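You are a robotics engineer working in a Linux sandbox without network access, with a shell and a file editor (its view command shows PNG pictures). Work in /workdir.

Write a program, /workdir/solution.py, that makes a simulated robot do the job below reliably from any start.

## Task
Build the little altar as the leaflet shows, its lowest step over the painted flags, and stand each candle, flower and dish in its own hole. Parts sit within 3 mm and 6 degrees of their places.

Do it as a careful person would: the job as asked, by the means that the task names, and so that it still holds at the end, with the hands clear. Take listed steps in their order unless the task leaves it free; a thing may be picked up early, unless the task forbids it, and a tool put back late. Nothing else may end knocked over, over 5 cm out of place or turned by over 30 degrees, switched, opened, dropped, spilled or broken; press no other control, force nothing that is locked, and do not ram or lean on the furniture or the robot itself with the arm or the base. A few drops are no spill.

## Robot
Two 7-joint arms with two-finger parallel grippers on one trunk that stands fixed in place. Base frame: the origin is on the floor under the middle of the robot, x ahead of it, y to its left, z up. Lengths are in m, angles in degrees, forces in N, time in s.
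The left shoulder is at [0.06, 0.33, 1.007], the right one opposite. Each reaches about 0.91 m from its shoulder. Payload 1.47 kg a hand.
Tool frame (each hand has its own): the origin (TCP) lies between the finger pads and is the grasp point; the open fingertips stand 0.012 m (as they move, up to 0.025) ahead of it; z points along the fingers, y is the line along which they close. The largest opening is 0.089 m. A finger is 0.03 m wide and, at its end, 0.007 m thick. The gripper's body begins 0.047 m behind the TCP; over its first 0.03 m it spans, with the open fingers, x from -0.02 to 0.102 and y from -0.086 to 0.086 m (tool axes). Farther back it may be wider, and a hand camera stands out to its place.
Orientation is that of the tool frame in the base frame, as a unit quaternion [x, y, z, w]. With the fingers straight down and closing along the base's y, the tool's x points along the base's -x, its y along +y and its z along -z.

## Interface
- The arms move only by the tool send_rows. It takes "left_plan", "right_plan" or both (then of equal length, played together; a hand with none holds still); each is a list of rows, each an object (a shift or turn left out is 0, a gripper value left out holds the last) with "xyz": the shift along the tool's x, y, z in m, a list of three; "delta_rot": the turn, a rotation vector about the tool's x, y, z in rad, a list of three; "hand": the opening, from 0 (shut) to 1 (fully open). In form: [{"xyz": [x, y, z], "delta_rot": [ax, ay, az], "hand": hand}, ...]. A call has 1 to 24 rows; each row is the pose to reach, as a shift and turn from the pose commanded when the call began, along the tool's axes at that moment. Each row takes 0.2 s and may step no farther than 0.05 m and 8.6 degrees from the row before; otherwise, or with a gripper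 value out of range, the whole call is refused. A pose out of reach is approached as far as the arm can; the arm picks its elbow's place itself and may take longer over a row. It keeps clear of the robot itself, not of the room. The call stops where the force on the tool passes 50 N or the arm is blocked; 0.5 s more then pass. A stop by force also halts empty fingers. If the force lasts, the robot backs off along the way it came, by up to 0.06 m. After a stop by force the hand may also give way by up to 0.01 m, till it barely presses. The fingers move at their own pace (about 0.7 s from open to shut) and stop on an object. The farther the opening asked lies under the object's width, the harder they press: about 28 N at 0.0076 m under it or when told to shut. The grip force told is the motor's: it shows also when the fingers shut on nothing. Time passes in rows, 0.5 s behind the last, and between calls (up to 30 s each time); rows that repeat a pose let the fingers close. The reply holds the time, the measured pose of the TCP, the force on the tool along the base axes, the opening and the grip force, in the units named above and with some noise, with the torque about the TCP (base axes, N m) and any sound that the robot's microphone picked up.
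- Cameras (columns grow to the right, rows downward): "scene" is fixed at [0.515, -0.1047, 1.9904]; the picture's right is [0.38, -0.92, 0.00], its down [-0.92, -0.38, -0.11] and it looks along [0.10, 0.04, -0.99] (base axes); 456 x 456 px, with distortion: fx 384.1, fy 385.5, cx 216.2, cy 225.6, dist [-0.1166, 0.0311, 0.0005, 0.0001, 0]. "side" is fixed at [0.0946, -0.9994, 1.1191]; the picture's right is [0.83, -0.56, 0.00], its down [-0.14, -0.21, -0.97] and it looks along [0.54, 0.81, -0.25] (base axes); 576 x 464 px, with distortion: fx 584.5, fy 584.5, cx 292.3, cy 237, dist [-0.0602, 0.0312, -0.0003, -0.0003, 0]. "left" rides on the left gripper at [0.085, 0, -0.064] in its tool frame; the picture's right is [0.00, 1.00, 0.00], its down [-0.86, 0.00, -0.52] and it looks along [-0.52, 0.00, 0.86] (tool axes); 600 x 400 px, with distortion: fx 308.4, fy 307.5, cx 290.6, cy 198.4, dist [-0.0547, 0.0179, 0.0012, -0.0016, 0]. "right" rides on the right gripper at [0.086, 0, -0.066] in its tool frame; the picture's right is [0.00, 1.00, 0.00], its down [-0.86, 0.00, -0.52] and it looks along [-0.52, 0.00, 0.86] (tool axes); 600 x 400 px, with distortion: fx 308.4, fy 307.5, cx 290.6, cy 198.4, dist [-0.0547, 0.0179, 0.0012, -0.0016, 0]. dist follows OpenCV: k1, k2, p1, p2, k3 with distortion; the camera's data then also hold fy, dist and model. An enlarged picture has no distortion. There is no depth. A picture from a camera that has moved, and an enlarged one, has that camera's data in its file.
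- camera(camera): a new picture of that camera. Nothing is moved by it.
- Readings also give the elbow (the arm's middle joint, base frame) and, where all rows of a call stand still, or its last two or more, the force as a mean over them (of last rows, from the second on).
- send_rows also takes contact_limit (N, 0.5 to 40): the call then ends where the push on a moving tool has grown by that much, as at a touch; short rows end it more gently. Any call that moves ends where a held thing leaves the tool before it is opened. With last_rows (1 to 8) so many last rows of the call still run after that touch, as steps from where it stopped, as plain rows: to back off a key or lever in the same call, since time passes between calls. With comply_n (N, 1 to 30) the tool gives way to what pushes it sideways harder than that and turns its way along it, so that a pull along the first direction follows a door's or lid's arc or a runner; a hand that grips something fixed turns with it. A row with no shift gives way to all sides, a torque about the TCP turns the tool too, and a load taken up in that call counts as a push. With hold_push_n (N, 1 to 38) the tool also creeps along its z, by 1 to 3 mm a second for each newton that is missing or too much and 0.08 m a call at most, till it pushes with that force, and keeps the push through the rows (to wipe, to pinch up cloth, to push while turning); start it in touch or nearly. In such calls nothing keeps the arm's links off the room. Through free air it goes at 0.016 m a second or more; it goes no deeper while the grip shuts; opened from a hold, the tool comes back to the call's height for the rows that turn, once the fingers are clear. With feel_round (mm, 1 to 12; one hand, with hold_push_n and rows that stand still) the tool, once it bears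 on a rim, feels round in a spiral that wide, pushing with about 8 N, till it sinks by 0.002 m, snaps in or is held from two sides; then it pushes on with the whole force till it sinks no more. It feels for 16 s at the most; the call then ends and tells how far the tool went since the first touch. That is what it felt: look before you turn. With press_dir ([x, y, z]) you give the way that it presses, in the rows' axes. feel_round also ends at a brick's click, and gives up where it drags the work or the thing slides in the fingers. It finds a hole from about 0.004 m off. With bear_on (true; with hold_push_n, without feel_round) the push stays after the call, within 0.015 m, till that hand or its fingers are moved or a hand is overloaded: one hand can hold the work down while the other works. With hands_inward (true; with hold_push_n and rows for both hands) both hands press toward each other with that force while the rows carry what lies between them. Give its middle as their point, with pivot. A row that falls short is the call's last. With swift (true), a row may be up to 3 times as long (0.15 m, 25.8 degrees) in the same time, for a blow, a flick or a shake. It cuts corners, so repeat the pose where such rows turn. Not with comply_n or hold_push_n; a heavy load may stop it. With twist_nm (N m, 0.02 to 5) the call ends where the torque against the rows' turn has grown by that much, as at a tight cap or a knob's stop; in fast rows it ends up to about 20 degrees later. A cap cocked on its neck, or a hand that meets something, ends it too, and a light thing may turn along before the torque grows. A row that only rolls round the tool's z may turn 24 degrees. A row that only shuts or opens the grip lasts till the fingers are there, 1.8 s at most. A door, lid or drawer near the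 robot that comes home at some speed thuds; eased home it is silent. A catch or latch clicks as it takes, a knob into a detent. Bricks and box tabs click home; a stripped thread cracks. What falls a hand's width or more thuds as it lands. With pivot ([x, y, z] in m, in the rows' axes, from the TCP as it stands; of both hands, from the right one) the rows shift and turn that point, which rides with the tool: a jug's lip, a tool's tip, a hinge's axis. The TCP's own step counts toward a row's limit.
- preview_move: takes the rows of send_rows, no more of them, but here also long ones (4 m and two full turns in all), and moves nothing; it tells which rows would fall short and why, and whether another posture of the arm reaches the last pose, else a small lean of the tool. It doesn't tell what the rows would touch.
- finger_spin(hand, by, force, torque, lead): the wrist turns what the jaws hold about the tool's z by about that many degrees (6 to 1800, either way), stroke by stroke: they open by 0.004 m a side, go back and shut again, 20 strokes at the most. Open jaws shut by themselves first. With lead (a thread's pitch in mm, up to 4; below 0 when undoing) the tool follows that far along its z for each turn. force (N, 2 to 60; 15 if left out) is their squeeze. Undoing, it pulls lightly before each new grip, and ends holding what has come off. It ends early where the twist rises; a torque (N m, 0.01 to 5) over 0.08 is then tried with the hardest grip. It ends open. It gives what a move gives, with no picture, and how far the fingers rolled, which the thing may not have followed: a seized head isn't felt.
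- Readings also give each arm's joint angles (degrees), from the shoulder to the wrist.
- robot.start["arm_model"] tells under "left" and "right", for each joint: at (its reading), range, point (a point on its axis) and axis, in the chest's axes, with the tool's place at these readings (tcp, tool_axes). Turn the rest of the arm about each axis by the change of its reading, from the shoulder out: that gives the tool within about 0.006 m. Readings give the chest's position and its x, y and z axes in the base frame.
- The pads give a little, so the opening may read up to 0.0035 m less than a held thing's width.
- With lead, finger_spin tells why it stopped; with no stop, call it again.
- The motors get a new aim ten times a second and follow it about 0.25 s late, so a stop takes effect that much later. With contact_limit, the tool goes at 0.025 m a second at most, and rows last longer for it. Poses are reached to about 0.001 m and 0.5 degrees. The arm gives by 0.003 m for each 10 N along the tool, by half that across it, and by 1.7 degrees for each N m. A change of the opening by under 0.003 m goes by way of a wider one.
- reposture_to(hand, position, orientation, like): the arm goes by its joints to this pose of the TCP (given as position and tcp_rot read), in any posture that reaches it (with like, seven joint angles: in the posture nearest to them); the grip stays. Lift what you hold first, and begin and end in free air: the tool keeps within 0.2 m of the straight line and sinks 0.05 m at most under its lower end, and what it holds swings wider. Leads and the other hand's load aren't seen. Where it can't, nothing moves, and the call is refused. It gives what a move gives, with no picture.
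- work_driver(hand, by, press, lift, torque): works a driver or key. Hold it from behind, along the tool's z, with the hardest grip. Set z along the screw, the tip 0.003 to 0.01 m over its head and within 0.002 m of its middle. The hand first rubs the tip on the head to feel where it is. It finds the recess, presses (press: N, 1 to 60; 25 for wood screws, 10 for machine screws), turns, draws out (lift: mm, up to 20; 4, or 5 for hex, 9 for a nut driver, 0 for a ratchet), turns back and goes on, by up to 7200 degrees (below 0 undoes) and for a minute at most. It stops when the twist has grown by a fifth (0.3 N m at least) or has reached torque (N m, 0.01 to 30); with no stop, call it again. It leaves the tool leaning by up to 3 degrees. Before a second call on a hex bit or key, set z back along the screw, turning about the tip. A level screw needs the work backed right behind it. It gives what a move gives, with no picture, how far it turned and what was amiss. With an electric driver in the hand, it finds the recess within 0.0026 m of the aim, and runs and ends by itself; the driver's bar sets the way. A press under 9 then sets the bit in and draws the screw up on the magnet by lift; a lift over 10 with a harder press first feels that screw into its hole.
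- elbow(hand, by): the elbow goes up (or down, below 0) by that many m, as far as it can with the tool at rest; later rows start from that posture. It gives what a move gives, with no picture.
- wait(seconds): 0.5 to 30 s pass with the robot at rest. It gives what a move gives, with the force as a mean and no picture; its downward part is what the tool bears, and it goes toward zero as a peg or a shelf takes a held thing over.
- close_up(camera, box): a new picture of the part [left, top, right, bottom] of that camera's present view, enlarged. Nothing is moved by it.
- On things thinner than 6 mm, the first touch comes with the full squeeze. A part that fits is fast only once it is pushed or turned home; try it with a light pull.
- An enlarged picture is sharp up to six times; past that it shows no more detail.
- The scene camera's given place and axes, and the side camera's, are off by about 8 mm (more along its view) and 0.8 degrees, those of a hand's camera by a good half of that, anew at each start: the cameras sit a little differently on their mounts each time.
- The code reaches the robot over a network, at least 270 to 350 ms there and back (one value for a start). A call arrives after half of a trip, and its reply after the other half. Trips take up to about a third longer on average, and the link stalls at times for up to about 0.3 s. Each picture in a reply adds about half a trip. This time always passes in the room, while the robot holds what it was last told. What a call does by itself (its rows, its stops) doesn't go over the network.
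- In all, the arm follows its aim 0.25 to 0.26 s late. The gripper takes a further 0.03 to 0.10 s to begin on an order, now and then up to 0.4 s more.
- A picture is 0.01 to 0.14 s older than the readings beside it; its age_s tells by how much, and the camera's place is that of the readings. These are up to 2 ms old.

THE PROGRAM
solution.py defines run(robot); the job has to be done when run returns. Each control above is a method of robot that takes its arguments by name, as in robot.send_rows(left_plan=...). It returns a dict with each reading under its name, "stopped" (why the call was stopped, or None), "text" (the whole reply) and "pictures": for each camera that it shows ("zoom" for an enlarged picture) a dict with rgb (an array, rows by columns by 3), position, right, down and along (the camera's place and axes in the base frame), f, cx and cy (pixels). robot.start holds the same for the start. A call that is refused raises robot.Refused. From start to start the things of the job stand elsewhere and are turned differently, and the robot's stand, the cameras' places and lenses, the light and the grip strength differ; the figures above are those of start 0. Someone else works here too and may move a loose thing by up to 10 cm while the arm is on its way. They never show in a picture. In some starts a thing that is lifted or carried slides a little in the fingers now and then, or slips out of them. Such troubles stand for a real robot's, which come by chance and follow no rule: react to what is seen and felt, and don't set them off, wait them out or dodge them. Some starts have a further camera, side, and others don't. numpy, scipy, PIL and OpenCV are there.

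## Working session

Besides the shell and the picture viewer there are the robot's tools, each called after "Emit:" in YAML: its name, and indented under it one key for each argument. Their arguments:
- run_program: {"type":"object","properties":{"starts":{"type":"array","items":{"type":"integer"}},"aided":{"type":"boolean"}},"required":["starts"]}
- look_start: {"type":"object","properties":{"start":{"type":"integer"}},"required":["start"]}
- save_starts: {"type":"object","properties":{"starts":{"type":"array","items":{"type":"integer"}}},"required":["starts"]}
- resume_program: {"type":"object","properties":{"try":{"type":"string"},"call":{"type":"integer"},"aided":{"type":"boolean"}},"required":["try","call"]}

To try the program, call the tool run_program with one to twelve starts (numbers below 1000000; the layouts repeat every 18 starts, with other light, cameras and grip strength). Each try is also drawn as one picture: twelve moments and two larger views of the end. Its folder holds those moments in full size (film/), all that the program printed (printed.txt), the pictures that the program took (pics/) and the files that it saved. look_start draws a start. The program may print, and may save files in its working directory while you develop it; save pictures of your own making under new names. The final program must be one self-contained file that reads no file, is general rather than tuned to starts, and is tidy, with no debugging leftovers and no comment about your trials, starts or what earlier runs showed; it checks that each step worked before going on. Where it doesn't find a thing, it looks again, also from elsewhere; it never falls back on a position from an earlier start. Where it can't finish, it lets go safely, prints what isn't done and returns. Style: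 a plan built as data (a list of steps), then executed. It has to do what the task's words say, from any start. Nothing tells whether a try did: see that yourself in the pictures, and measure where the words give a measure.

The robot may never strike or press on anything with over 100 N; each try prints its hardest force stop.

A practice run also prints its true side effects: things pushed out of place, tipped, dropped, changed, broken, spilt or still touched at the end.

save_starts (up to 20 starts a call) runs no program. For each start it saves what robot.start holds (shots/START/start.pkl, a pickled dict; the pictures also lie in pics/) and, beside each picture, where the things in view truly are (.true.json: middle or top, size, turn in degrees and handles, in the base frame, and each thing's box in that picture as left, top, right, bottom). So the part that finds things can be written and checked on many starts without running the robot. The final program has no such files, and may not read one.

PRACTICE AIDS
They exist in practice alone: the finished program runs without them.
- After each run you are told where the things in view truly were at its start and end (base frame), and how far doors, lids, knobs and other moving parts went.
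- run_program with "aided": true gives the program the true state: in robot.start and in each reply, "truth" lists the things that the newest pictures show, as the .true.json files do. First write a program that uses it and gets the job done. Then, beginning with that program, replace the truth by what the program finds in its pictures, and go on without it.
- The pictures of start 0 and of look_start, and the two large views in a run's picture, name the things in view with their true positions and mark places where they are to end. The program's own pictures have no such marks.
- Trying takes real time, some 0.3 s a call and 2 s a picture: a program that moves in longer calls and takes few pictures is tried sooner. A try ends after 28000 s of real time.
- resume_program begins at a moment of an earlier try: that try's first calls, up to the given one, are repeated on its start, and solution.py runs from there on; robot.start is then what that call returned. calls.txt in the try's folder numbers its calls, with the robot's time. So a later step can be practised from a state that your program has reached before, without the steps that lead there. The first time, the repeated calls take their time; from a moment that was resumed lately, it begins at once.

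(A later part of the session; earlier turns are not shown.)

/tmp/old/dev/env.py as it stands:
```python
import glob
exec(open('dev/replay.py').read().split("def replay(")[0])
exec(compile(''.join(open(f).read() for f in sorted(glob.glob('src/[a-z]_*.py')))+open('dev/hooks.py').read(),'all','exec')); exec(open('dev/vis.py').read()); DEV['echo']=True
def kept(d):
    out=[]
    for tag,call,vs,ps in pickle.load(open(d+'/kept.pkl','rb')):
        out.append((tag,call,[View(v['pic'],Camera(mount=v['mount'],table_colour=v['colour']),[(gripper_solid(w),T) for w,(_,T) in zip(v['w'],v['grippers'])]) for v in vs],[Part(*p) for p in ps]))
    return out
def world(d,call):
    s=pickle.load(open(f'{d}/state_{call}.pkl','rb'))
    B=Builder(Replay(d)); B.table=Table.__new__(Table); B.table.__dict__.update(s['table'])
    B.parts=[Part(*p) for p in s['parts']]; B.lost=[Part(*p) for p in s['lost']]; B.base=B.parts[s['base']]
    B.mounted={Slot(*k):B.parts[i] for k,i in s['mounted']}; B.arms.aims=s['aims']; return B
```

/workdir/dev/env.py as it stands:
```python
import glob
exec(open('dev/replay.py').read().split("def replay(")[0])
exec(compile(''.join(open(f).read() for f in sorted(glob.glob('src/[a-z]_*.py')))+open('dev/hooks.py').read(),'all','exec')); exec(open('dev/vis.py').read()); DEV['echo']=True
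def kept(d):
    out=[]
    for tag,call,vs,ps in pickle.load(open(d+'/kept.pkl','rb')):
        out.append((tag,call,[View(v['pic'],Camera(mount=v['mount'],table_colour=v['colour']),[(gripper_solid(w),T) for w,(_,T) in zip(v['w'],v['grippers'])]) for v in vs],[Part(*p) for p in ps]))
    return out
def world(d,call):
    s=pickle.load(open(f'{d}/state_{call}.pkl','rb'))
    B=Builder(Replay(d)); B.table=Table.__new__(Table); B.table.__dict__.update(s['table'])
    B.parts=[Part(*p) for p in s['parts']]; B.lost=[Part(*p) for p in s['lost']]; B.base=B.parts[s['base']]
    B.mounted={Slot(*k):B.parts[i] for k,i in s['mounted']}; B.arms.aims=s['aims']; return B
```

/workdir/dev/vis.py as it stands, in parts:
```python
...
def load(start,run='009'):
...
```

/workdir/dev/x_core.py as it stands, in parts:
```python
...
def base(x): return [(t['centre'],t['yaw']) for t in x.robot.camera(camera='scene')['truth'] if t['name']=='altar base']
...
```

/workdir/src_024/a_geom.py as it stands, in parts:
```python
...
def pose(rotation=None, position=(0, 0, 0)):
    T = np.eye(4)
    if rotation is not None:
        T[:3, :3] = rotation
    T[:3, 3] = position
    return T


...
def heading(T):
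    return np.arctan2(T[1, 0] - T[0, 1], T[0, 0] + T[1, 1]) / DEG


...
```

```bash
cd /workdir && nproc && free -g | head -2 && cat > /tmp/rack.py <<'E'
exec(open('dev/env.py').read())
ims=[]
for d,c in (('016_start132',46),('023_start148',69),('023_start150',69),('023_start152',69),('023_start155',69)):
    B=world('runs/'+d,c); t=B.table
    im=np.dstack([t.ground*60,t.ground*60+t.raised*150,t.ground*60]).astype(np.uint8)
    im=cv2.resize(im,None,fx=4,fy=4,interpolation=cv2.INTER_NEAREST)
    for p in B.parts:
        for q in p.cloud:
            u=((q[:2]-t.CORNER)/t.CELL*4+2).astype(int); im[u[0],u[1]]=(0,0,255)
    ims.append(im[::-1,::-1][60:560,400:1500]); print([(p.pose[:3,3].round(3),round(heading(p.pose))) for p in B.parts if p.kind=='side'], B.base.pose[:3,3])
cv2.imwrite('v/a.png',cv2.resize(np.vstack([np.hstack(ims[:2]),np.hstack(ims[2:4])]),None,fx=.7,fy=.7,interpolation=cv2.INTER_AREA))
E
python3 /tmp/rack.py; python3 - <<'E'
import json
for s in (0,5,14):
    t=json.load(open(sorted(__import__('glob').glob(f'/workdir/shots/{s}/pics/*scene.true.json'))[0]))
    for x in (t if isinstance(t,list) else t.get('things',t)): 
        if any(k in str(x) for k in ('side','base','rack')): print(str(x)[:260])
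E
```

```text
2
               total        used        free      shared  buff/cache   available
Mem:               3           0           3           0           0           3
[(array([ 0.84, -0.27,  0.76]), 0), (array([ 0.84, -0.33,  0.76]), 0)] [ 0.8  -0.06  0.74]
[(array([ 0.84, -0.27,  0.76]), 0), (array([ 0.76, -0.16,  0.76]), 4)] [ 0.75 -0.06  0.74]
[(array([ 0.82, -0.15,  0.76]), 16), (array([ 0.84, -0.33,  0.76]), 0)] [ 0.8  -0.06  0.74]
[(array([ 0.84, -0.27,  0.76]), 0), (array([ 0.74, -0.15,  0.76]), -2)] [ 0.74 -0.05  0.74]
[(array([ 0.84, -0.27,  0.76]), 0), (array([ 0.74, -0.19,  0.76]), -1)] [ 0.74 -0.09  0.74]
{'name': 'altar base', 'centre': [0.764, -0.029, 0.751], 'size': [0.29, 0.21, 0.022], 'yaw': -91.0, 'tilt': 0, 'foot_top_z': [0.74, 0.762], 'box': [167, 135, 274, 228]}
{'name': 'stepped side', 'centre': [0.845, -0.272, 0.8], 'size': [0.008, 0.18, 0.116], 'yaw': -90.0, 'tilt': 0, 'foot_top_z': [0.742, 0.858], 'box': [289, 152, 317, 211]}
{'name': 'stepped side', 'centre': [0.845, -0.328, 0.8], 'size': [0.008, 0.18, 0.116], 'yaw': -90.0, 'tilt': 0, 'foot_top_z': [0.742, 0.858], 'box': [305, 159, 334, 217]}
{'name': 'altar base', 'centre': [0.775, -0.053, 0.751], 'size': [0.29, 0.21, 0.022], 'yaw': -78.0, 'tilt': 0, 'foot_top_z': [0.74, 0.762], 'box': [177, 175, 300, 284]}
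{'name': 'stepped side', 'centre': [0.845, -0.272, 0.8], 'size': [0.008, 0.18, 0.116], 'yaw': -90.0, 'tilt': 0, 'foot_top_z': [0.742, 0.858], 'box': [287, 229, 338, 284]}
{'name': 'stepped side', 'centre': [0.845, -0.328, 0.8], 'size': [0.008, 0.18, 0.116], 'yaw': -90.0, 'tilt': 0, 'foot_top_z': [0.742, 0.858], 'box': [302, 242, 354, 298]}
{'name': 'altar base', 'centre': [0.772, -0.058, 0.751], 'size': [0.29, 0.21, 0.022], 'yaw': -77.0, 'tilt': 0, 'foot_top_z': [0.74, 0.762], 'box': [174, 178, 281, 263]}
{'name': 'stepped side', 'centre': [0.845, -0.272, 0.8], 'size': [0.008, 0.18, 0.116], 'yaw': -90.0, 'tilt': 0, 'foot_top_z': [0.742, 0.858], 'box': [294, 160, 304, 227]}
{'name': 'stepped side', 'centre': [0.845, -0.328, 0.8], 'size': [0.008, 0.18, 0.116], 'yaw': -90.0, 'tilt': 0, 'foot_top_z': [0.742, 0.858], 'box': [312, 161, 324, 228]}
```

View /workdir/v/a.png

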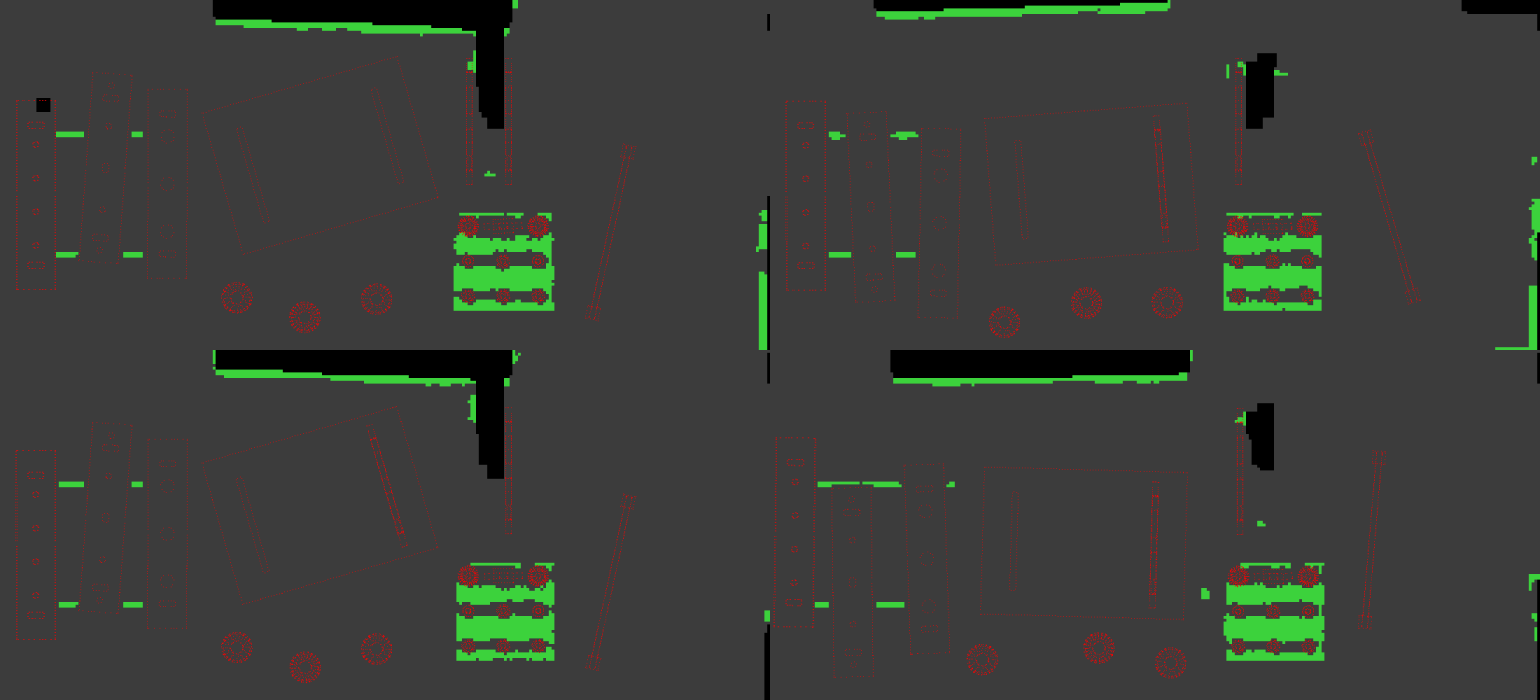

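```bash
cd /workdir && python3 - <<'E'
import cv2,glob,os,json,numpy as np
fs=sorted(glob.glob('runs/024_start167/pics/*_zoom.png'),key=lambda f:int(os.path.basename(f).split('_')[0]))
f=fs[46]; j=json.load(open(f[:-3]+'json')); print(f,j)
im=cv2.imread(f); j=j.get('camera',j) if isinstance(j.get('camera'),dict) else j
R=np.c_[j['right'],j['down'],j['along']]; o=np.array(j['position'])
xs,ys=np.meshgrid(np.arange(.97,.72,-.00025),np.arange(-.22,-.48,-.00025),indexing='ij')
P=(np.dstack([xs,ys,np.full(xs.shape,.76)])-o)@R
u=P[...,0]/P[...,2]*j['f']+j['cx']; v=P[...,1]/P[...,2]*j['f']+j['cy']
w=cv2.remap(im,u.astype('f'),v.astype('f'),cv2.INTER_CUBIC)
cv2.imwrite('v/a.png',w)
E
```

```text
runs/024_start167/pics/227_zoom.png {'position': [0.8568, -0.4092, 1.1421], 'right': [0.001, -1.0, -0.0017], 'down': [-1.0, -0.001, 0.0021], 'along': [-0.0021, 0.0017, -1.0], 'f': 410.3, 'cx': 296.5, 'cy': 205.4, 'age_s': 0.027}
```

View /workdir/v/a.png

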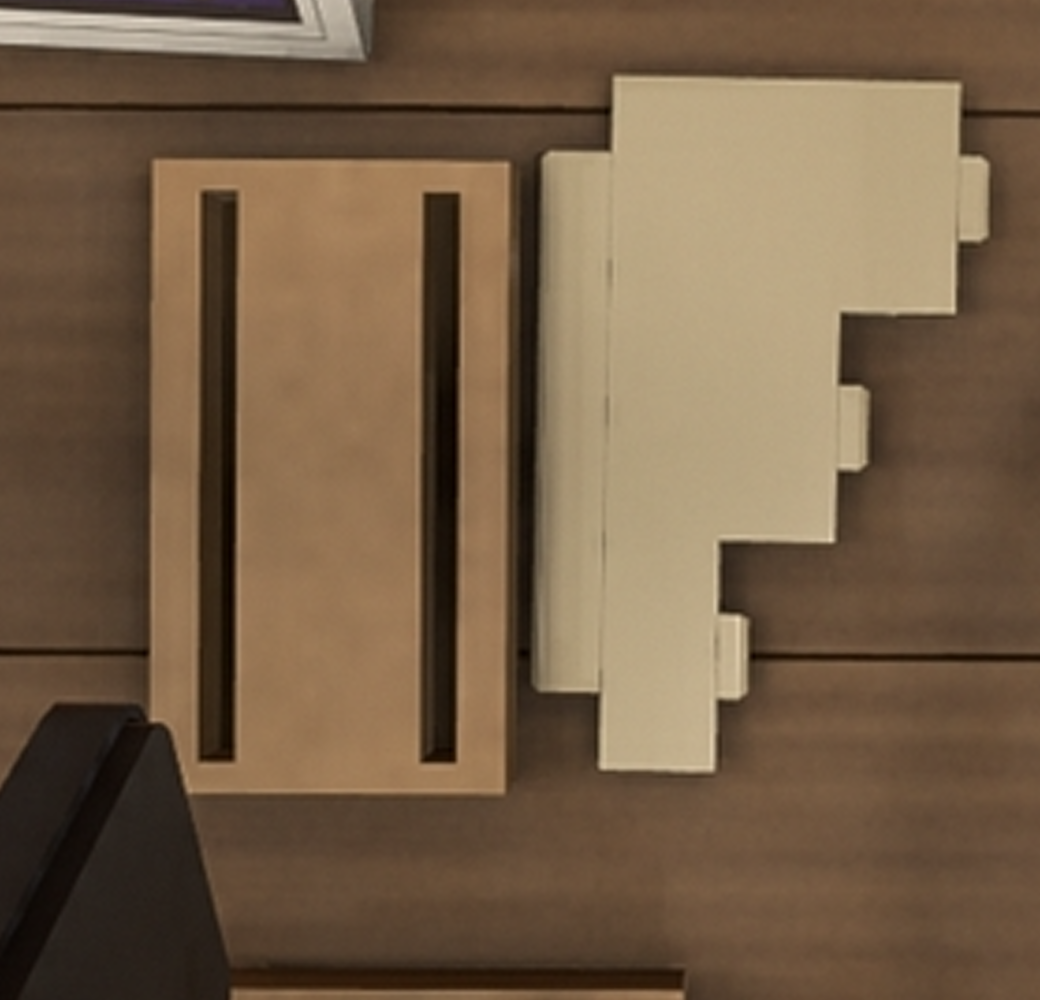

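```bash
cd /workdir && sed -n 1,140p src/c_fit.py; cat src/a_geom.py | sed -n 1,76p
```

```text
# ---------------------------------------------------------------- measuring in pictures

@dataclass(eq=False)
class Part:
    colour: str
    kind: str
    pose: np.ndarray = None
    sunk: bool = True          # its peg or tongue is hidden in a hole
    shaded: bool = False       # it is held, and its colour dimmed by the hand
    strayed: bool = False      # it has been lost and found again
    support: float = 0.0       # how well the pictures bore out its last fit, 0 to 1

    def __str__(self):
        return self.kind if self.colour in self.kind else f"{self.colour} {self.kind}"

    @property
    def shape(self):
        return SHAPES[self.kind]

    @property
    def fallen(self):
        return tilt(self.pose) > 30

    @property
    def middle(self):
        return apply(self.pose, self.shape.middle)

    @property
    def cloud(self):
        return apply(self.pose, self.shape.cloud)

    @property
    def skin(self):
        return apply(self.pose, self.shape.skin)


@dataclass(eq=False)
class Camera:
    """What is learnt about one camera: how it really sits, and the colour in which it shows the table."""
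    doubt: np.ndarray = field(default_factory=lambda: np.r_[[8 * MM] * 3, [0.8 * DEG] * 3])
    mount: np.ndarray = field(default_factory=pose)
    table_colour: np.ndarray = None


class View:
    """One undistorted picture, with the grippers that may hide things in it."""

    def __init__(self, picture, camera, blockers=()):
        self.rgb = np.asarray(picture["rgb"], np.float32)
        self.size = np.array(self.rgb.shape[1::-1])
        self.f = picture["f"]
        self.centre = np.array([picture["cx"], picture["cy"]])
        axes = np.array([picture["right"], picture["down"], picture["along"]]).T
        self.given = pose(Rotation.from_matrix(axes).as_matrix(), picture["position"])
        self.camera, self.blockers = camera, list(blockers)
        self.maps = {}

    @property
    def pose(self):
        return self.given @ self.camera.mount

    def project(self, points):
        local = apply(inverse(self.pose), points)
        depth = np.maximum(local[..., 2], 1e-3)
        return local[..., :2] / depth[..., None] * self.f + self.centre, depth

    def slacken(self, shift, degrees):
        """Lets this view alone shift a little in a fit, so that only what it shows side by side counts."""
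        self.given = self.pose
        self.camera = Camera(np.r_[[shift * MM] * 3, [degrees * DEG] * 3], table_colour=self.camera.table_colour)
        return self.camera

    def at_height(self, pixels, z):
        T = self.pose
        rays = np.c_[(pixels - self.centre) / self.f, np.ones(len(pixels))] @ T[:3, :3].T
        return T[:3, 3] + rays * ((z - T[2, 3]) / np.minimum(rays[:, 2], -1e-3))[:, None]

    def contains(self, pixels, border=4):
        return ((pixels > border) & (pixels < self.size - 1 - border)).all(-1)

    def hidden(self, points, parts, grippers=True):
        eye = self.pose[:3, 3]
        rays, length = unit(points - eye), np.linalg.norm(points - eye, axis=1)
        hit = np.full(len(points), np.inf)
        for solid, T in self.blockers * grippers + [(p.shape, p.pose) for p in parts]:
            hit = np.minimum(hit, solid.first_hit(apply(inverse(T), eye), rays @ T[:3, :3]))
        return hit < length - 1.5 * MM


def sample(image, pixels):
    """An image's values at an array of pixel places."""
    grid = pixels.reshape(len(pixels), -1, 2).astype(np.float32)
    values = cv2.remap(image, grid, None, cv2.INTER_LINEAR, borderMode=cv2.BORDER_REPLICATE)
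    return values.reshape(pixels.shape[:-1] + image.shape[2:])


class Contour:
    """The edge points of a part that a view should show, with their normals pointing off the part."""

    def __init__(self, view, part, others=(), whole=False):
        shape, T = part.shape, part.pose
        sight = unit(apply(inverse(T), view.pose[:3, 3]) - shape.points)
        first, second = (shape.first * sight).sum(1), (shape.second * sight).sum(1)
        outline = np.where(shape.rim, first > 0.2, first * second < 0)
        crease = shape.sharp & ~shape.rim & (first > 0.15) & (second > 0.15)
        pick = np.flatnonzero((outline | crease) & ((shape.points[:, 2] > -1e-4) | (not part.sunk)))
        across = np.cross(shape.tangents[pick], sight[pick])
        length = shape.lengths[pick] * np.linalg.norm(across, axis=1)
        outward = shape.second[pick] + ~shape.rim[pick, None] * shape.first[pick]
        across = unit(across * np.sign((across * outward).sum(1))[:, None]) @ T[:3, :3].T
        points = apply(T, shape.points[pick])
        pixels, depth = view.project(points)
        seen = (view.contains(pixels) | whole) & (depth > 0.02)
        seen[seen] = ~view.hidden(points[seen] + 0.4 * MM * across[seen], [part, *others], not whole)
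        self.view, self.part, pick = view, part, pick[seen]
        self.local, self.outline, self.painted = shape.points[pick], outline[pick], shape.painted[pick]
        self.unsure = 0.5 * (part.shaded | ~self.painted)
        self.length, self.pixels, self.scale = length[seen], pixels[seen], view.f / depth[seen]
        self.slack = np.where(shape.lumpy[pick], 2.5 * MM, 0)
        tangent = unit(view.project(points[seen] + 1e-4 * shape.tangents[pick] @ T[:3, :3].T)[0] - self.pixels)
        self.normals = tangent[:, ::-1] * [1, -1]
        off = view.project(points[seen] + 1e-4 * across[seen])[0] - self.pixels
        self.normals *= np.sign((self.normals * off).sum(1))[:, None]

    def scan(self, reach):
        """Lists the picture's edges across each point: how far off they lie (px) and how much they count."""
        count = int(np.clip((reach + self.slack.max()) * np.median(self.scale), 3, 70)) + 3
        steps = np.arange(-count, count + 1.0)
        line = self.pixels[:, None] + steps[:, None] * self.normals[:, None]
        side = self.normals[:, None, ::-1] * [1, -1]
        colours = np.mean([sample(self.view.rgb, line + k * side) for k in (-1.5, 0, 1.5)], axis=0)
        slope = np.linalg.norm(colours[:, 2:] - colours[:, :-2], axis=2)
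        before, peak, after = slope[:, :-2], slope[:, 1:-1], slope[:, 2:]
        fine = 0.5 * (before - after) / np.minimum(before - 2 * peak + after, -1e-3)
        contrast = peak / (np.linalg.norm(colours[:, 2:-2], axis=2) + 30)
        strength = np.where((peak >= before) & (peak > after), contrast ** 2 / (contrast ** 2 + 0.1 ** 2), 0)
        like = likeness(colours, self.part.colour, self.view.camera) * self.painted[:, None]
        inside, outside = np.maximum(like[:, :-4], self.unsure[:, None]), like[:, 4:]
"""Builds the little altar of the leaflet with both arms.

Every part has a small solid model. Parts are found by their colour and outline and then measured by
fitting the model's edges to the pictures; the same fit finds how the cameras really sit. The job
itself is the list PLAN at the end of this file.
"""
import copy
import itertools
from dataclasses import dataclass, field, replace
from functools import cached_property

import cv2
import numpy as np
from scipy.ndimage import maximum_filter1d
from scipy.spatial import ConvexHull, cKDTree
from scipy.spatial.transform import Rotation

MM = 0.001
DEG = np.pi / 180
UP = np.array([0.0, 0.0, 1.0])
HANDS = ("left", "right")


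# ---------------------------------------------------------------- poses

def pose(rotation=None, position=(0, 0, 0)):
    T = np.eye(4)
    if rotation is not None:
        T[:3, :3] = rotation
    T[:3, 3] = position
    return T


def inverse(T):
    return pose(T[:3, :3].T, -T[:3, :3].T @ T[:3, 3])


def apply(T, points):
    return np.asarray(points) @ T[:3, :3].T + T[:3, 3]


def shifted(T, by):
    return pose(T[:3, :3], T[:3, 3] + by)


def turn(vector):
    return cv2.Rodrigues(np.asarray(vector, float))[0]


def turn_vector(rotation):
    return Rotation.from_matrix(rotation).as_rotvec()


def about(axis, degrees):
    return turn(np.eye(3)["xyz".index(axis)] * degrees * DEG)


def unit(v):
    return v / np.maximum(np.linalg.norm(v, axis=-1, keepdims=True), 1e-12)


def difference(A, B):
    """The shift and the turn, in base axes, that take pose B to pose A."""
    return np.r_[A[:3, 3] - B[:3, 3], turn_vector(A[:3, :3] @ B[:3, :3].T)]


def moved(T, step):
    return pose(turn(step[3:]) @ T[:3, :3], T[:3, 3] + step[:3])


def heading(T):
    return np.arctan2(T[1, 0] - T[0, 1], T[0, 0] + T[1, 1]) / DEG


def tilt(T):
    return np.arccos(np.clip(T[2, 2], -1, 1)) / DEG
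```

```bash
cd /workdir && sed -n 140,264p src/c_fit.py
```

```text
        inside, outside = np.maximum(like[:, :-4], self.unsure[:, None]), like[:, 4:]
        strength *= np.where(self.outline[:, None], (0.15 + 0.85 * inside) * (1 - 0.72 * outside), 0.4 * inside + 0.05)
        self.offsets = steps[2:-2] + np.clip(fine, -0.5, 0.5)
        self.strength = strength * self.view.contains(line[:, 2:-2], 1)

    def offset(self):
        """How far each point has moved along its normal since the scan, in px."""
        return ((self.view.project(apply(self.part.pose, self.local))[0] - self.pixels) * self.normals).sum(1)

    def match(self, width):
        """The gap (px) from each point to its likeliest edge within about width (m), and its weight."""
        gaps = self.offsets - self.offset()[:, None]
        score = self.strength * np.exp(-0.5 * (gaps / np.maximum((width + self.slack) * self.scale, 0.8)[:, None]) ** 2)
        best = np.arange(len(score)), score.argmax(1)
        return gaps[best], score[best]

    def pin(self, part):
        """Keeps just the edges that match now, as what this view says about that part."""
        gap, score = self.match(0.5 * MM)
        self.offsets, self.strength, self.part = (gap + self.offset())[:, None], score[:, None], part

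    def pull(self):
        """The points in the base frame, and how their offsets change as they move there."""
        T, points = self.view.pose, apply(self.part.pose, self.local)
        lean = -((self.pixels - self.view.centre) / self.view.f * self.normals).sum(1)
        return points, np.c_[self.normals, lean] @ T[:3, :3].T * self.scale[:, None]


def doubt(shift, degrees, axes=None):
    """The covariance of a pose from its spreads in mm and degrees, along the given axes."""
    spread = np.diag(np.r_[np.broadcast_to(shift, 3) * MM, np.broadcast_to(degrees, 3) * DEG] ** 2)
    axes = np.kron(np.eye(2), np.eye(3) if axes is None else axes)
    return axes @ spread @ axes.T


class Body:
    """Parts that move as one in a fit, and how far they may be from where they are thought to be.

    Riders move along, but their edges aren't used.
    """

    def __init__(self, parts, covariance, riders=()):
        self.parts, self.covariance = list(parts), covariance
        self.riders = [part for part in riders if part not in self.parts]
        self.prior, self.weight = self.pose.copy(), np.linalg.inv(covariance)

    @property
    def pose(self):
        return self.parts[0].pose

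    def move(self, step):
        rotation, origin = turn(step[3:]), self.pose[:3, 3]
        change = pose(rotation, origin + step[:3] - rotation @ origin)
        for part in self.parts + self.riders:
            part.pose = change @ part.pose


def contours(views, parts, scene, reach):
    found = [Contour(view, part, [p for p in scene if p is not part]) for view in views for part in parts
             if view.contains(view.project(part.cloud)[0]).any()]
    found = [c for c in found if len(c.pixels) > 3]
    for contour in found:
        contour.scan(reach)
    return found


def solve(found, bodies, cameras, widths):
    """Moves the bodies, and the cameras' mounts, till the contours lie on the edges that they scanned."""
    size = 6 * (len(bodies) + len(cameras))
    slot = {part: i for i, body in enumerate(bodies) for part in body.parts}
    slot.update({camera: len(bodies) + i for i, camera in enumerate(cameras)})
    spans = np.arange(size).reshape(-1, 6)
    for width in widths:
        normal, right = np.zeros((size, size)), np.zeros(size)
        for body, span in zip(bodies, spans):
            normal[np.ix_(span, span)], right[span] = body.weight, body.weight @ difference(body.prior, body.pose)
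        for camera in cameras:
            span = spans[slot[camera]]
            normal[span, span], right[span] = camera.doubt ** -2, difference(pose(), camera.mount) / camera.doubt ** 2
        for c in found:
            gap, score = c.match(width)
            points, pull = c.pull()
            rows = np.c_[pull, np.cross(points - bodies[slot[c.part]].pose[:3, 3], pull)]
            span = spans[slot[c.part]]
            if c.view.camera in cameras:
                eye, axes = c.view.pose[:3, 3], c.view.given[:3, :3]
                rows = np.c_[rows, -pull @ axes, -np.cross(points - eye, pull) @ axes]
                span = np.r_[span, spans[slot[c.view.camera]]]
            noise = (0.5 * min(width, 2 * MM) + c.slack) * c.scale
            weight = score * c.length / (6 * MM) / (0.3 ** 2 + noise ** 2)
            normal[np.ix_(span, span)] += (rows.T * weight) @ rows
            right[span] += (rows.T * weight) @ gap
        covariance = np.linalg.inv(normal)
        step = covariance @ right
        for body, span in zip(bodies, spans):
            body.move(step[span])
            body.covariance = covariance[np.ix_(span, span)]
        for camera in cameras:
            camera.mount = moved(camera.mount, step[spans[slot[camera]]])


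def fit(views, bodies, scene, reach, cameras=()):
    """Lays the bodies' edges on those in the views, from at most about reach away."""
    parts = [part for body in bodies for part in body.parts]
    for widths in (np.geomspace(reach / 2, 0.6 * MM, 7), np.geomspace(1.0 * MM, 0.3 * MM, 5)):
        found = contours(views, parts, scene, 2.5 * widths[0])
        solve(found, bodies, cameras, widths)
    for part in parts:
        part.support = support([c for c in found if c.part is part])
    return found


def support(found, width=0.5 * MM):
    """The share of the outline in view that lies on fitting edges."""
    shown = sum((c.length * c.outline * np.minimum(c.match(width)[1] / 0.4, 1)).sum() for c in found)
    return shown / (sum((c.length * c.outline).sum() for c in found) + 10 * MM)


def evidence(found):
    """The length (mm) of model edge that lies on fitting edges, less that which doesn't."""
    total = 0.0
    for c in found:
        hit = np.minimum(c.match(0.5 * MM)[1] / 0.4, 1)
        total += c.length @ np.where(c.outline, hit - np.where(c.painted, 0.55, 0.3), 0.5 * hit - 0.15)
    return total / MM
```

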